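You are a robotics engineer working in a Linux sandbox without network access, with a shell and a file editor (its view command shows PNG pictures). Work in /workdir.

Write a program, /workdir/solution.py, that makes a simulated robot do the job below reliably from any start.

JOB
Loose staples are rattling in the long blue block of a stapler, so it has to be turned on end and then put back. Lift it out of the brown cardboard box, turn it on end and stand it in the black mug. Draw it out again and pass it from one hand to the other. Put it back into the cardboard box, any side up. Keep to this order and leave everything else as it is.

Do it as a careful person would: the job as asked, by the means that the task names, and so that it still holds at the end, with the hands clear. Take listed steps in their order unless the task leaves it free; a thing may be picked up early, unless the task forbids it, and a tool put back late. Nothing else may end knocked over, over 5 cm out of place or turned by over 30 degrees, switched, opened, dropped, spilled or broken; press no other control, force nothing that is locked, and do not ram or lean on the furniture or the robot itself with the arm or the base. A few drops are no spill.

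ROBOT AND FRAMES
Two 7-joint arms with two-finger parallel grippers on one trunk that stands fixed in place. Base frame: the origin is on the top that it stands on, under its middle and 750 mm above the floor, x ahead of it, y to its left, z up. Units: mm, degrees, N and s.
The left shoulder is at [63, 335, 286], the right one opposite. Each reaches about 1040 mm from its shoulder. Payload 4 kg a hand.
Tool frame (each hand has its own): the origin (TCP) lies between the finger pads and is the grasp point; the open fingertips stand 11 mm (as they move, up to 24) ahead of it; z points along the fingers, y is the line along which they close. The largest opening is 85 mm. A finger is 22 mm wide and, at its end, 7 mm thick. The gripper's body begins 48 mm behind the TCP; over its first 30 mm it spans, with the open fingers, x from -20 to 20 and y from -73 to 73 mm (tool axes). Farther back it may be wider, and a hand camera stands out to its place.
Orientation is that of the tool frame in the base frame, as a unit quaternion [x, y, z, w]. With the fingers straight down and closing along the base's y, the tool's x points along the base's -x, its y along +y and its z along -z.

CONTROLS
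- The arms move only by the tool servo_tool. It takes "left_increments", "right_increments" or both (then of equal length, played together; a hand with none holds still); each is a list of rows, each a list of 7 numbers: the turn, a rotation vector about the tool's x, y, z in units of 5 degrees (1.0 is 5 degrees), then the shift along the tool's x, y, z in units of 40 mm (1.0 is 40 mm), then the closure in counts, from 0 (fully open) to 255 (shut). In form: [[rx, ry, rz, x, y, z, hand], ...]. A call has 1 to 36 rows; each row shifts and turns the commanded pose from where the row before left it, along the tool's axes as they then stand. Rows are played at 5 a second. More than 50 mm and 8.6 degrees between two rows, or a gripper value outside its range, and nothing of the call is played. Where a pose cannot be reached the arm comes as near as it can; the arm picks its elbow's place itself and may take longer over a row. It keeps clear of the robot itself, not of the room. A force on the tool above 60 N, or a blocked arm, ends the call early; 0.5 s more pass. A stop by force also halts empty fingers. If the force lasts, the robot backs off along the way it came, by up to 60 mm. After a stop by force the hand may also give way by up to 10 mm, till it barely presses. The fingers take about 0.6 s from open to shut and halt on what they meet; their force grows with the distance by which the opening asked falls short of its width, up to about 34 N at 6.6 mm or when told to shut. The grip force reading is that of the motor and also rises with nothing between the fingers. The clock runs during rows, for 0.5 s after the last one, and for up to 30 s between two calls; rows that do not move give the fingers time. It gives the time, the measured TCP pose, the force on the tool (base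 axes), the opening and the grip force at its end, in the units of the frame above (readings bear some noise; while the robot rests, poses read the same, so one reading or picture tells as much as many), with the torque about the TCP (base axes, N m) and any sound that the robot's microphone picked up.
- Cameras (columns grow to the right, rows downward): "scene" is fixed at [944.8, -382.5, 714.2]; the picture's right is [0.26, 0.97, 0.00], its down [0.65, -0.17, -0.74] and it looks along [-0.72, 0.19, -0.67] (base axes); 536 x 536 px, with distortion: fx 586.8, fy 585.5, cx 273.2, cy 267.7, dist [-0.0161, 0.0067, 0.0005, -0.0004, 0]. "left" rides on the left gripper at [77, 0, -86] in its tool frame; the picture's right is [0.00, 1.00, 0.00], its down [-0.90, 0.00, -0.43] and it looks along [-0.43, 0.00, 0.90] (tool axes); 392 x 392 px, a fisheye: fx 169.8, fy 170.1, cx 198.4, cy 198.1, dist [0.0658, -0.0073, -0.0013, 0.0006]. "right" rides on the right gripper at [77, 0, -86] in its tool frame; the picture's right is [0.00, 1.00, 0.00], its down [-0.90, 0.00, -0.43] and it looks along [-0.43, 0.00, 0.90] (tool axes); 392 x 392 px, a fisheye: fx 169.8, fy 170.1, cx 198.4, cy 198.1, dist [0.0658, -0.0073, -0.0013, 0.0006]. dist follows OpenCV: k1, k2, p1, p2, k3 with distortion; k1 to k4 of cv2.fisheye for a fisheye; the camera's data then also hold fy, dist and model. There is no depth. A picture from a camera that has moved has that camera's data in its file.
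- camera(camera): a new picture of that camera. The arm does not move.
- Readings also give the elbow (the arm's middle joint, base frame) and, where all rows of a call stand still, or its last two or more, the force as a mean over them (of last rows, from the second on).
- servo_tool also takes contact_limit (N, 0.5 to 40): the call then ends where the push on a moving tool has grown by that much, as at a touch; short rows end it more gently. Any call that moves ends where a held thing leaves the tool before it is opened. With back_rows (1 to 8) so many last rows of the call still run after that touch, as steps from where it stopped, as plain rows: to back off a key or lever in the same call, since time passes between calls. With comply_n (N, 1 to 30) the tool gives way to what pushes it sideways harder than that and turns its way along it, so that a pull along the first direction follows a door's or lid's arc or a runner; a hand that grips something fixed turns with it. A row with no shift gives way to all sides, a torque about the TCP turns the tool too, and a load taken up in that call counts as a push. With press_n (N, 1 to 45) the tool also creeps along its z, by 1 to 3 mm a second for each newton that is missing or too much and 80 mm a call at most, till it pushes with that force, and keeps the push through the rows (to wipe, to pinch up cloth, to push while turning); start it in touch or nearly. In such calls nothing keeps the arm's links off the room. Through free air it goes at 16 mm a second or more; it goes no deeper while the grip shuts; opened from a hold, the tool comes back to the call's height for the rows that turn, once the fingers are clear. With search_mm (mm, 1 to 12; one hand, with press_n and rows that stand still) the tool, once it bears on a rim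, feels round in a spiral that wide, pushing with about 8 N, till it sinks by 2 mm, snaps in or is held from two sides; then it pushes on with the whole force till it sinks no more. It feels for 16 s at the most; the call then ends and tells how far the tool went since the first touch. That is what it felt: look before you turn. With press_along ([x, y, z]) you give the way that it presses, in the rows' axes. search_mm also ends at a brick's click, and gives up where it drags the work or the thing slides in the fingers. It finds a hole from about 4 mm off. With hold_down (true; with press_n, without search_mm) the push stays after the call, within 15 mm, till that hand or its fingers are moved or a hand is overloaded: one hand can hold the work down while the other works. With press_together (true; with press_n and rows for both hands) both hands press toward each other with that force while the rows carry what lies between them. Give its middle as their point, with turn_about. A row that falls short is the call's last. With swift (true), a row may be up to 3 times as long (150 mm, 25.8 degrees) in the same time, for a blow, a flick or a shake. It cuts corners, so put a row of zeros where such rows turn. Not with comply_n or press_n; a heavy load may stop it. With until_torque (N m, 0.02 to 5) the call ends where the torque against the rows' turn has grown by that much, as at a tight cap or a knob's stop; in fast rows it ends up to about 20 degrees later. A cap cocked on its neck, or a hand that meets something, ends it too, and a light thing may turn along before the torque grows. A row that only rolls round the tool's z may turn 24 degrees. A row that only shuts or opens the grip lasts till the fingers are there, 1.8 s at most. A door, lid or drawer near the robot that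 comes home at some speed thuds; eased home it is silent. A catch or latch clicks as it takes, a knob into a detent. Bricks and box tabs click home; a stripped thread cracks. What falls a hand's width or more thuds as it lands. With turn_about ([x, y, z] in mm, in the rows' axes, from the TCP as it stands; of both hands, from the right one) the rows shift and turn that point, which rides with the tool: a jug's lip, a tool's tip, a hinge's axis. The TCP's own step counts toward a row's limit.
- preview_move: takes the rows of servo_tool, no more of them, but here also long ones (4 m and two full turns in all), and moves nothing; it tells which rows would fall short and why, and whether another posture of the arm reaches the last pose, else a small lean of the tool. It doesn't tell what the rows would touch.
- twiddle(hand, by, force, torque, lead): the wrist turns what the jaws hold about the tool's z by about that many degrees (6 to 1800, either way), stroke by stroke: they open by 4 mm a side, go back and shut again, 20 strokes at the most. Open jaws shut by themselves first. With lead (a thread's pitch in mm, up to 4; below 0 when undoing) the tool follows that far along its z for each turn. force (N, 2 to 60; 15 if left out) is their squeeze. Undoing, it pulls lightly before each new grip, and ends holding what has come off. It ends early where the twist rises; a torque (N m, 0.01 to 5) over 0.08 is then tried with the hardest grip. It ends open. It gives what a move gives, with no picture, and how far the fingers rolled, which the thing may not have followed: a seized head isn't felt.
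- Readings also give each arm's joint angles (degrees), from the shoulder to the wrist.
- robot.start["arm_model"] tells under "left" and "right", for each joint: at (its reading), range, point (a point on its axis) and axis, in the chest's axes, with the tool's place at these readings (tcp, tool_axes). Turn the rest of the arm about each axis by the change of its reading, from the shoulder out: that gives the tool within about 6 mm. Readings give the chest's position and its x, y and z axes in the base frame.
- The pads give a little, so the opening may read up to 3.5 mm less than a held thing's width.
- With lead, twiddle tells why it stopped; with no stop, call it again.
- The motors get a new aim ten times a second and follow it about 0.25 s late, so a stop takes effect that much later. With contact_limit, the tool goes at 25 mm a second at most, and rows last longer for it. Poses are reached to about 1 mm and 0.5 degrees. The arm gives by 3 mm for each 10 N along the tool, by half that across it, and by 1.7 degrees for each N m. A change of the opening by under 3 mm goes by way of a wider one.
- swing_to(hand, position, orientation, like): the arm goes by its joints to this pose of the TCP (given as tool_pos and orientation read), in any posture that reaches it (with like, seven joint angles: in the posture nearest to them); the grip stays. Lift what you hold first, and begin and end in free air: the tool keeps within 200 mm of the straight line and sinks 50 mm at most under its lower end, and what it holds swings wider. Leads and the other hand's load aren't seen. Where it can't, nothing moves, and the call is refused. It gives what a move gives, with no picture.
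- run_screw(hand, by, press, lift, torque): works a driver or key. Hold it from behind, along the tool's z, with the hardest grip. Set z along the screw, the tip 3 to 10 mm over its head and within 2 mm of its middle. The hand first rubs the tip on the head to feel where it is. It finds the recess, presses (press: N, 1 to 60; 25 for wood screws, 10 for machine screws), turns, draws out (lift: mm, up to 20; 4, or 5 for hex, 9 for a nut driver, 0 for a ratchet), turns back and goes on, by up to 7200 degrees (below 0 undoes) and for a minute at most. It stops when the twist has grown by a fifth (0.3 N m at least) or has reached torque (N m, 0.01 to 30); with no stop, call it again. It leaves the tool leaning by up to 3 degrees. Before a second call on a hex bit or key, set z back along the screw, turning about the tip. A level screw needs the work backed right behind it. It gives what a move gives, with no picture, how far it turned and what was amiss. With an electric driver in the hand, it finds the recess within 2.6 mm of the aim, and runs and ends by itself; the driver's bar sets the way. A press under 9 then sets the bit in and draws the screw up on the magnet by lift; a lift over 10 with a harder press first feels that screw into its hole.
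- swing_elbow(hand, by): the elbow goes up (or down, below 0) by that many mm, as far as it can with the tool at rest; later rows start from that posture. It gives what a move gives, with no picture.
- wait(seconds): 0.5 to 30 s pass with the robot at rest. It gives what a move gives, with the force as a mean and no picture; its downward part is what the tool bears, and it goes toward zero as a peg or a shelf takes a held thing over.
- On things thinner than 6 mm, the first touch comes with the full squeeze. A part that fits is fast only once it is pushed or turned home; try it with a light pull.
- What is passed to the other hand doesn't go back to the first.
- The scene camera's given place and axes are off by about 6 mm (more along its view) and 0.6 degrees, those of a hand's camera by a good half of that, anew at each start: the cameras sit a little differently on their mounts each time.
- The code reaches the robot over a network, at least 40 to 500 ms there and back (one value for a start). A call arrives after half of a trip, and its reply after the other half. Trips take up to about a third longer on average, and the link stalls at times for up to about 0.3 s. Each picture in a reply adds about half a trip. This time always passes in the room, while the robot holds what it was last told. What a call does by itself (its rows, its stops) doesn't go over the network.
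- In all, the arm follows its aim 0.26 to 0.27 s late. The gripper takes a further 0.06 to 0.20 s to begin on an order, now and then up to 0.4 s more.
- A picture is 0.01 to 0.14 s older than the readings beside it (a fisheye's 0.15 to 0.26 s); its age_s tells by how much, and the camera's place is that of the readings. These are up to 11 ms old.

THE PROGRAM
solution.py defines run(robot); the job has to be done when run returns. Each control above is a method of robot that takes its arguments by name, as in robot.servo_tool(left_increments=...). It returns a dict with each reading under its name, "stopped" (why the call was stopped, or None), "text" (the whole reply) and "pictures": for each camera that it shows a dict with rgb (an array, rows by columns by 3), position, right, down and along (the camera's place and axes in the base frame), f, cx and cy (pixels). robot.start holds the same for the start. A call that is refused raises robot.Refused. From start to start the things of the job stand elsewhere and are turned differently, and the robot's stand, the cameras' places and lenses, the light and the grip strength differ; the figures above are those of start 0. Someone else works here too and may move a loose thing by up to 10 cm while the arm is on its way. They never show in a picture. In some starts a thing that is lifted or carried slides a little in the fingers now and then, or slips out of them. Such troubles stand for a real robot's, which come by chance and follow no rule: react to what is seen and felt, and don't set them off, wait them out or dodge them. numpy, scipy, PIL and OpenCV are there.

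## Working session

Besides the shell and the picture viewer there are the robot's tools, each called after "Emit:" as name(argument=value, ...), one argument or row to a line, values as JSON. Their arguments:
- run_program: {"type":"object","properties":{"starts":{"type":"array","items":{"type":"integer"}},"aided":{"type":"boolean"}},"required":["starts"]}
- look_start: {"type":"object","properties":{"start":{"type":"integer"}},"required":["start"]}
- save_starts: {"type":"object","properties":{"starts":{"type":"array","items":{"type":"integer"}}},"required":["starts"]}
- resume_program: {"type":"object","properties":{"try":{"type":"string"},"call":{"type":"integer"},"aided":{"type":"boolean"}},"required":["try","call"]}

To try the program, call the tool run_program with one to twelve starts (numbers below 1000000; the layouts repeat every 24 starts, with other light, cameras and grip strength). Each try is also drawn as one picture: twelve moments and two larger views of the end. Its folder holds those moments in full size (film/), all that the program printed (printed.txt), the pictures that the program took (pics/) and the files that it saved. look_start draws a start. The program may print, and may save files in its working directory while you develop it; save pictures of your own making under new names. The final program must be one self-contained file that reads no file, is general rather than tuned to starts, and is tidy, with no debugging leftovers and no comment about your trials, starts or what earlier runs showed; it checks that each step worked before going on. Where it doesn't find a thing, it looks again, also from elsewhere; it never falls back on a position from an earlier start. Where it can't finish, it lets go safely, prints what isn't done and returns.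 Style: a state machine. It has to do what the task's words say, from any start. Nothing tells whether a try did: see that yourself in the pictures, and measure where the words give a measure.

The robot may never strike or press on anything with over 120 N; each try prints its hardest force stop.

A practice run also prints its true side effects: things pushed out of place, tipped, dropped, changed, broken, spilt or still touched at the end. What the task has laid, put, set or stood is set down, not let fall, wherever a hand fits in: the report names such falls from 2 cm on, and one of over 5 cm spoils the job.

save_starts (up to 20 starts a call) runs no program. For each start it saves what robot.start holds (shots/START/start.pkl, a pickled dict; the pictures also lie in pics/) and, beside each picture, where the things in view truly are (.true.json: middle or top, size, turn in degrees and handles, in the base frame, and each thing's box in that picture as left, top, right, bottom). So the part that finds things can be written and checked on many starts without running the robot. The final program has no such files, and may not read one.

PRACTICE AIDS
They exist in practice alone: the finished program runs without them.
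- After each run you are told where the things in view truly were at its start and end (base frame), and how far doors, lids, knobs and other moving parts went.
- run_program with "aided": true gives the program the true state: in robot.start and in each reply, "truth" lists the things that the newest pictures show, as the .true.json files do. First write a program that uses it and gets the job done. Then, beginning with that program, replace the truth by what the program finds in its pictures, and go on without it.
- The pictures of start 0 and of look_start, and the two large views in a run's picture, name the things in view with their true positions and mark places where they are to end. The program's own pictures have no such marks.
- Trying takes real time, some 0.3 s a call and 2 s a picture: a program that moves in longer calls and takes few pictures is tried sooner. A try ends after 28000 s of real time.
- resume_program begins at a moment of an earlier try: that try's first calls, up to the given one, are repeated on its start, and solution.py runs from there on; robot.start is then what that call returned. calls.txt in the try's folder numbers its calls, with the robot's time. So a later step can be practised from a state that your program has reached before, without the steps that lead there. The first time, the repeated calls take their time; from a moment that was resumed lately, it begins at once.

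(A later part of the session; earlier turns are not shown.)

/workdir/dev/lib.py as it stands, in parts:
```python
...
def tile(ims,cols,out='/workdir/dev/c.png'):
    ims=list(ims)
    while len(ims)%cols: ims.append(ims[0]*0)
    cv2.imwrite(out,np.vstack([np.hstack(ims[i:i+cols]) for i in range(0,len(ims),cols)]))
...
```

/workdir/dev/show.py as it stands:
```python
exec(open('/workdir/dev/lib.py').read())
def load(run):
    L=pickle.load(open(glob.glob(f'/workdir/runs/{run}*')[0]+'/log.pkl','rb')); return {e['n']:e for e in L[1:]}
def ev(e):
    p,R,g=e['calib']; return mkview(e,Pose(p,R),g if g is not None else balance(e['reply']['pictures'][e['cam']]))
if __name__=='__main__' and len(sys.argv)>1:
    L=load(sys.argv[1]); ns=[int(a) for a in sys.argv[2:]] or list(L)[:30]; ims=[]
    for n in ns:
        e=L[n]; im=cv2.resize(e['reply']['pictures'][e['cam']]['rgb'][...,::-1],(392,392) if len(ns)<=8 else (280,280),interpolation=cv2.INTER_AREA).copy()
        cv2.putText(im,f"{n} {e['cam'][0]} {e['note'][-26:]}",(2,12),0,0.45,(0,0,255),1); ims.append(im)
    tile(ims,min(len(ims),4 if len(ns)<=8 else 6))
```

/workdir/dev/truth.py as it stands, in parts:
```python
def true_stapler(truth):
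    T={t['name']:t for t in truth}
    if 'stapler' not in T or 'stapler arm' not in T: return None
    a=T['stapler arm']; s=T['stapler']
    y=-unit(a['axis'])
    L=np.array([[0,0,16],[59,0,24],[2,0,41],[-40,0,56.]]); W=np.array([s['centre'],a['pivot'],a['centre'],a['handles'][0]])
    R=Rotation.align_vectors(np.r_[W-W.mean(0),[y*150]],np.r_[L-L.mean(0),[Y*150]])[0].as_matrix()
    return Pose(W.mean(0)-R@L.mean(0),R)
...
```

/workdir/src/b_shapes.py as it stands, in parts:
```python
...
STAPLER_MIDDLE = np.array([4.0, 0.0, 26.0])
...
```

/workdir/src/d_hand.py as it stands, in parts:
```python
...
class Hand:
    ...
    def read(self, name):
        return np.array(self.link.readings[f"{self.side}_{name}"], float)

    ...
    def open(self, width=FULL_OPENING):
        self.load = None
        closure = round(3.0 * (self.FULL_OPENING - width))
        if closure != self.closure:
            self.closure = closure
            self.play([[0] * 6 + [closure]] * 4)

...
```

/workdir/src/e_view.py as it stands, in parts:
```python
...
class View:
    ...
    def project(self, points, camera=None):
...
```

```bash
cd /workdir && for s in 11 12 8; do echo == $s; cut -c1-210 runs/014_start$s/log.txt | awk '/pick_up\/track_stapler/{f=1} f' | head -$([ $s = 8 ] && echo 44 || echo 22); done; cat runs/014_start12/calls.txt | sed -n 28,36p | cut -c1-300
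```

```text
== 11
  #28 see right pick_up/track_stapler
      S* [510. -30.   4.] [0. 1. 0.] [ 0. -0.  1.] arm [-0.0] dS [ 0.1 -0.5 -1.  -1.  -0.2  0.4] dM [1.  0.7] dB [-0.1  0.2]
  #29 73 ser r n=17 p=[510 -66 54] F=[0.6 -0.1 0.2] op=59.9 J=[0 47 -28 101 0 28 72] ez=579 
  #30 75 ser r n=5 p=[511 -66 54] F=[0.7 0.2 0.4] op=35.2 J=[0 47 -28 100 0 28 72] ez=578 
  #31 78 ser r n=13 p=[510 -58 100] F=[-1.5 0.4 0.5] op=0.0 J=[19 40 -15 91 7 46 56] ez=606 STOP: the held thing left the tool
Could not take up the stapler: the stapler slipped out of the right hand.
  #32 82 ser r n=16 p=[511 -58 162] F=[-0.6 0.3 0.3] op=0.0 J=[18 36 -16 87 6 55 56] ez=630 
  #33 84 ser r n=4 p=[511 -58 161] F=[0.1 -0.2 -0.4] op=85.4 J=[18 36 -16 87 6 55 56] ez=630 
  #34 88 ser r n=12 p=[565 -112 300] F=[0.2 0.9 -0.4] op=85.4 J=[23 34 -1 60 1 86 10] ez=633 
  #35 see right recover/find_box
      S* [512. -35.   4.] [-0.04  1.    0.  ] [-0. -0.  1.] arm [-0.0] dM [1.  0.7] dB [-0.1 -1.8]
  #36 90 ser r n=7 p=[511 -25 249] F=[0.3 0.2 0.2] op=85.4 J=[33 35 -2 69 1 76 -1] ez=630 
  #37 see right recover/find_box
      S* [512. -35.   4.] [-0.04  1.    0.  ] [-0. -0.  1.] arm [-0.0] dM [1.  0.7] dB [0.2 0.5]
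  #38 95 ser r n=16 p=[324 -421 300] F=[0.6 0.1 0.6] op=85.4 J=[0 -4 19 111 1 72 20] ez=704 
  #39 see right recover/find_mug
      dM [1.  0.7] dB [0.2 0.5]
  #40 98 ser r n=9 p=[393 -392 249] F=[-0.8 -0.2 0.8] op=85.4 J=[2 8 15 109 -2 63 60] ez=702 
  #41 see right recover/find_mug
      S* [512. -35.   4.] [-0.04  1.    0.  ] [-0. -0.  1.] arm [-0.0] dM [0.9 0.4] dB [0.2 0.5]
  #42 102 ser r n=16 p=[510 -27 251] F=[-0.8 -0.3 0.5] op=85.4 J=[47 35 24 70 -14 78 -70] ez=627 
  #43 see right recover/find_stapler
== 12
  #27 see right pick_up/track_stapler
      S* [460. -30.   4.] [ 0.  1. -0.] [0. 0. 1.] arm [-0.0] dS [-0.7 -0.9 -1.  -1.3 -0.1  0.4] dM [-1.6 -1.8] dB [0.  0.1]
  #28 71 ser r n=16 p=[461 -67 54] F=[-0.4 -0.6 0.3] op=59.7 J=[-3 45 -34 110 9 21 61] ez=591 
  #29 73 ser r n=5 p=[461 -67 55] F=[-0.5 0.3 -0.1] op=35.5 J=[-2 45 -34 110 9 21 61] ez=587 
  #30 76 ser r n=13 p=[461 -58 104] F=[-0.9 0.6 -2.7] op=35.5 J=[19 37 -20 99 15 43 45] ez=623 
  #31 78 ser r n=4 p=[462 -58 199] F=[0.2 -0.4 -0.2] op=0.0 J=[17 29 -24 92 11 58 48] ez=652 
Could not take up the stapler: the stapler slipped out of the right hand.
  #32 80 ser r n=4 p=[462 -58 198] F=[-0.2 0.3 0.1] op=85.2 J=[17 29 -24 92 11 58 48] ez=656 
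  #33 83 ser r n=11 p=[518 -111 300] F=[-0.2 -0.2 0.4] op=85.2 J=[20 28 -10 71 5 81 8] ez=657 
  #34 see right recover/find_box
      S* [ 457. -120.   80.] [ 0.05 -0.08 -1.  ] [ 0.02  1.   -0.08] arm [-0.0] dM [-1.6 -1.8] dB [0.  4.1]
  #35 86 ser r n=7 p=[459 -31 250] F=[0.8 0.0 0.7] op=85.2 J=[30 29 -11 79 6 73 -5] ez=654 
  #36 see right recover/find_box
      S* [ 457. -120.   80.] [ 0.05 -0.08 -1.  ] [ 0.02  1.   -0.08] arm [-0.0] dM [-1.6 -1.8] dB [ 0.8 -0.1]
  #37 89 ser r n=11 p=[506 -282 299] F=[-0.3 -0.7 0.4] op=85.2 J=[4 20 -3 84 1 76 12] ez=682 
  #38 see right recover/find_mug
      S* [ 457. -120.   80.] [ 0.05 -0.08 -1.  ] [ 0.02  1.   -0.08] arm [-0.0] dM [-1.6 -1.8] dB [ 0.8 -0.1]
  #39 91 ser r n=5 p=[509 -284 250] F=[0.6 0.3 0.0] op=85.2 J=[4 22 -3 89 1 69 12] ez=674 
  #40 see right recover/find_mug
      S* [ 457. -120.   80.] [ 0.05 -0.08 -1.  ] [ 0.02  1.   -0.08] arm [-0.0] dM [-1.9 -1.7] dB [ 0.8 -0.1]
  #41 94 ser r n=12 p=[460 -35 251] F=[0.1 -1.0 0.6] op=85.2 J=[40 28 6 80 -3 72 -78] ez=658 
  #42 see right recover/find_stapler
== 8
  #28 see right pick_up/track_stapler
      S* [460. -30.   4.] [ 0.  1. -0.] [0. 0. 1.] arm [-0.0] dS [-1.1 -1.7 -0.4 -1.   0.4  0.8] dM [-1.1 -0.3] dB [ 0.9 -0.4]
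  #29 70 ser r n=16 p=[461 -66 55] F=[-0.3 0.3 0.3] op=59.9 J=[-2 45 -33 109 8 23 62] ez=588 
  #30 72 ser r n=5 p=[461 -66 55] F=[-0.4 0.5 0.6] op=35.4 J=[-2 44 -33 110 8 22 62] ez=588 
  #31 75 ser r n=13 p=[461 -56 104] F=[0.5 0.6 -2.8] op=35.4 J=[19 37 -20 98 13 44 46] ez=624 
  #32 77 ser r n=4 p=[462 -55 196] F=[0.0 -0.2 -1.4] op=35.4 J=[17 30 -23 91 10 59 48] ez=652 
  #33 see right pick_up/track_load
      S* [461. -36. 137.] [-0.    0.95 -0.31] [0.01 0.31 0.95] arm [-0.0] dS [-0.1 -1.3 -0.3 -1.6  2.4  0.6] grip [-37.   0.  51.] 22 dM [-1.1 -0.3] dB [0.9 0.6]
  #34 82 ser r n=17 p=[462 -200 236] F=[0.2 0.0 -3.0] op=35.4 J=[48 39 -10 104 59 89 31] ez=609 
  #35 83 ser r n=2 p=[460 -197 233] F=[0.1 -0.8 -2.6] op=35.4 J=[49 40 -10 103 59 89 30] ez=609 
  #36 see right stand_in_mug/track_load
      S* [ 484. -241.  194.] [-0.02  0.05 -1.  ] [-0.48  0.88  0.05] arm [-0.0] dS [-0.3 -1.3 -1.3 -1.3  2.2  0.8] grip [-37.  -0.  52.] 22 dM [ 0.1 -1.1] dB [0.9 0.6]
  #37 85 ser r n=5 p=[460 -197 213] F=[0.2 -0.2 -1.5] op=35.4 J=[49 43 -9 104 59 88 28] ez=597 
  #38 90 ser r n=26 p=[464 -202 120] F=[0.5 0.3 -0.1] op=35.4 J=[50 54 -8 105 62 81 17] ez=536 STOP: the force on the tool changed by as much as was asked
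  #39 92 ser r n=4 p=[464 -202 120] F=[0.5 -0.5 -0.4] op=61.8 J=[50 54 -8 105 62 81 17] ez=536 
  #40 93 ser r n=3 p=[434 -150 147] F=[0.7 -0.7 -0.1] op=61.8 J=[55 52 -10 99 57 88 20] ez=543 
  #41 see right stand_in_mug/track_stapler
      S* [ 489. -243.   82.] [-0.   -0.02 -1.  ] [-0.5   0.86 -0.01] arm [-0.0] dS [-0.1 -0.  -1.7  0.1 -0.3  0.5] dM [ 0.1 -1.1] dB [0.9 0.6]
  #42 95 ser r n=4 p=[434 -150 147] F=[0.6 0.1 0.2] op=59.4 J=[55 52 -10 99 57 88 20] ez=543 
  #43 96 ser r n=4 p=[440 -155 170] F=[-0.3 0.0 0.0] op=59.4 J=[45 41 -15 101 52 80 32] ez=606 
  #44 see right pick_up/track_stapler
      S* [ 489. -243.   82.] [-0.   -0.02 -1.  ] [-0.5   0.86 -0.01] arm [-0.0] dS [-0.2 -0.9 -2.9  0.6 -1.5 -0.5] dM [ 0.1 -1.1] dB [0.9 0.6]
  #45 100 ser r n=17 p=[465 -202 129] F=[-0.1 -0.1 0.0] op=59.4 J=[40 43 -13 107 58 71 28] ez=595 
  #46 102 ser r n=5 p=[465 -202 129] F=[0.1 -0.1 0.7] op=34.6 J=[40 43 -13 107 58 71 28] ez=595 
  #47 106 ser r n=10 p=[465 -202 169] F=[0.2 -0.1 0.2] op=32.0 J=[40 38 -14 106 56 74 33] ez=616 
  #48 107 ser r n=3 p=[465 -202 236] F=[-0.5 0.3 -3.1] op=32.0 J=[38 31 -15 102 53 81 42] ez=646 
  #49 see right pick_up/track_load
      S* [ 486. -243.  147.] [-0.09  0.18 -0.98] [-0.45  0.87  0.2 ] arm [-0.0] dS [-23.8  -2.    1.8  -2.1  -6.    0.4] grip [-78.   0.  63.] 29 dM [ 0.4 -1.1] dB [0.9 0.6]
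  #50 112 ser r n=19 p=[461 -78 154] F=[0.0 0.2 -1.9] op=31.7 J=[-3 32 -30 105 -9 38 76] ez=646 
  #51 see right pass_over/track_load
      S* [461. -57.  61.] [ 0.01  0.67 -0.75] [0.   0.75 0.67] arm [-0.0] dS [-23.9  -0.7  -0.   -0.6 -18.2   1. ] grip [-83.  -1.  47.] 71 dM [ 0.4 -1.1] dB [0.9 0.6]
  #52 see right pass_over
      S* [461. -57.  62.] [ 0.02  0.67 -0.74] [0.   0.74 0.67] arm [-0.0] grip [-83.  -1.  47.] 71 dM [ 0.4 -1.1] dB [0.5 0.2]
  #53 115 ser r n=6 p=[462 -72 128] F=[-0.1 0.6 -0.2] op=0.0 J=[-34 58 -56 113 -21 23 107] ez=514 STOP: the held thing left the tool
Could not draw it out and pass it to the other hand: the stapler slipped out of the right hand.
  #54 117 ser r n=8 p=[462 -72 159] F=[0.0 -0.5 0.3] op=0.0 J=[-35 54 -58 113 -22 27 104] ez=538 
  #55 119 ser r n=4 p=[462 -72 159] F=[0.9 -0.4 0.4] op=85.3 J=[-35 54 -58 113 -22 27 104] ez=537 
  #56 123 ser r n=18 p=[521 -111 298] F=[0.0 -0.3 0.1] op=85.3 J=[17 29 -14 70 6 81 7] ez=654 
  #57 see right recover/find_box
      S* [491.  11.   4.] [ 0.57  0.82 -0.  ] [0. 0. 1.] arm [-0.0] dM [ 0.4 -1.1] dB [-22.5 -22.8]
  #58 126 ser r n=7 p=[480 -11 249] F=[0.2 -0.3 -1.3] op=85.3 J=[29 33 -14 73 8 75 -6] ez=639 
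  #59 see right recover/find_box
      S* [491.  11.   4.] [ 0.57  0.82 -0.  ] [0. 0. 1.] arm [-0.0] dM [ 0.4 -1.1] dB [ 0.8 -0.7]
  #60 129 ser r n=12 p=[500 -319 303] F=[-0.1 0.3 0.8] op=85.3 J=[-2 19 -4 85 2 76 12] ez=685 
28 71.0 s servo_tool
29 73.0 s servo_tool
30 76.3 s servo_tool
31 77.8 s servo_tool
32 79.8 s servo_tool
33 82.7 s servo_tool
34 82.8 s camera
35 85.5 s servo_tool
36 85.6 s camera
```

```bash
cd /workdir && grep -n "see" runs/014_start12/log.txt | sed -n 12,18p; python3 - <<'E'
import sys; sys.argv=['x']
exec(open('dev/show.py').read())
L=load('014_start12'); L3=load('014_start3')
ims=[]
for e in (L[42],L[44],L[46],L3[17],L3[19],L3[21]):
    v=ev(e); S=true_stapler(e['reply']['truth']); c=v.project(S(STAPLER_MIDDLE)).astype(int)
    im=np.pad(e['reply']['pictures'][e['cam']]['rgb'][...,::-1],((100,100),(100,100),(0,0)))
    ims.append(cv2.resize(im[c[1]+20:c[1]+180,c[0]+20:c[0]+180],(400,400),interpolation=cv2.INTER_CUBIC))
tile(ims,3)
E
```

```text
46:  #34 see right recover/find_box
49:  #36 see right recover/find_box
52:  #38 see right recover/find_mug
55:  #40 see right recover/find_mug
58:  #42 see right recover/find_stapler
61:  #44 see right recover/find_stapler
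64:  #46 see right recover/find_staplerTraceback (most recent call last):
  File "<stdin>", line 5, in <module>
KeyError: 17
```

View /workdir/dev/c.png

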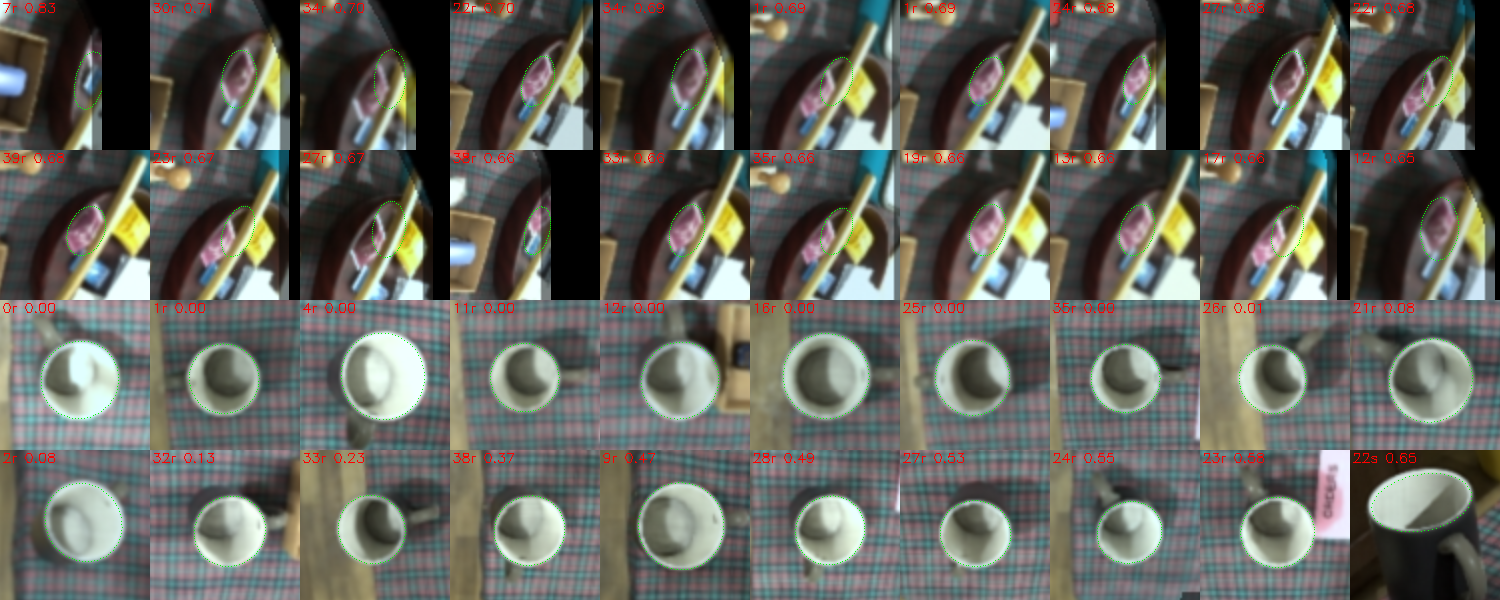

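```bash
cd /workdir && sed -i "s#glob.glob(f'/workdir/runs/{run}\*')\[0\]#sorted(glob.glob(f'/workdir/runs/{run}*'),key=len)[0]#" dev/show.py && python3 - <<'E'
import sys; sys.argv=['x']
exec(open('dev/show.py').read())
L=load('014_start12'); L3=load('014_start3'); L5=load('014_start5')
ims=[]
c3=[e for e in L3.values() if 'calibrate' in e['note']][3:6]
for e in [L[42],L[44],L[46]]+c3+[L5[35],L5[54]]:
    v=ev(e); S=true_stapler(e['reply']['truth']); c=v.project(S(STAPLER_MIDDLE)).astype(int)
    im=np.pad(e['reply']['pictures'][e['cam']]['rgb'][...,::-1],((100,100),(100,100),(0,0)))
    ims.append(cv2.resize(im[c[1]+10:c[1]+190,c[0]+10:c[0]+190],(380,380),interpolation=cv2.INTER_CUBIC))
tile(ims,4)
E
```

```text
(no output)
```

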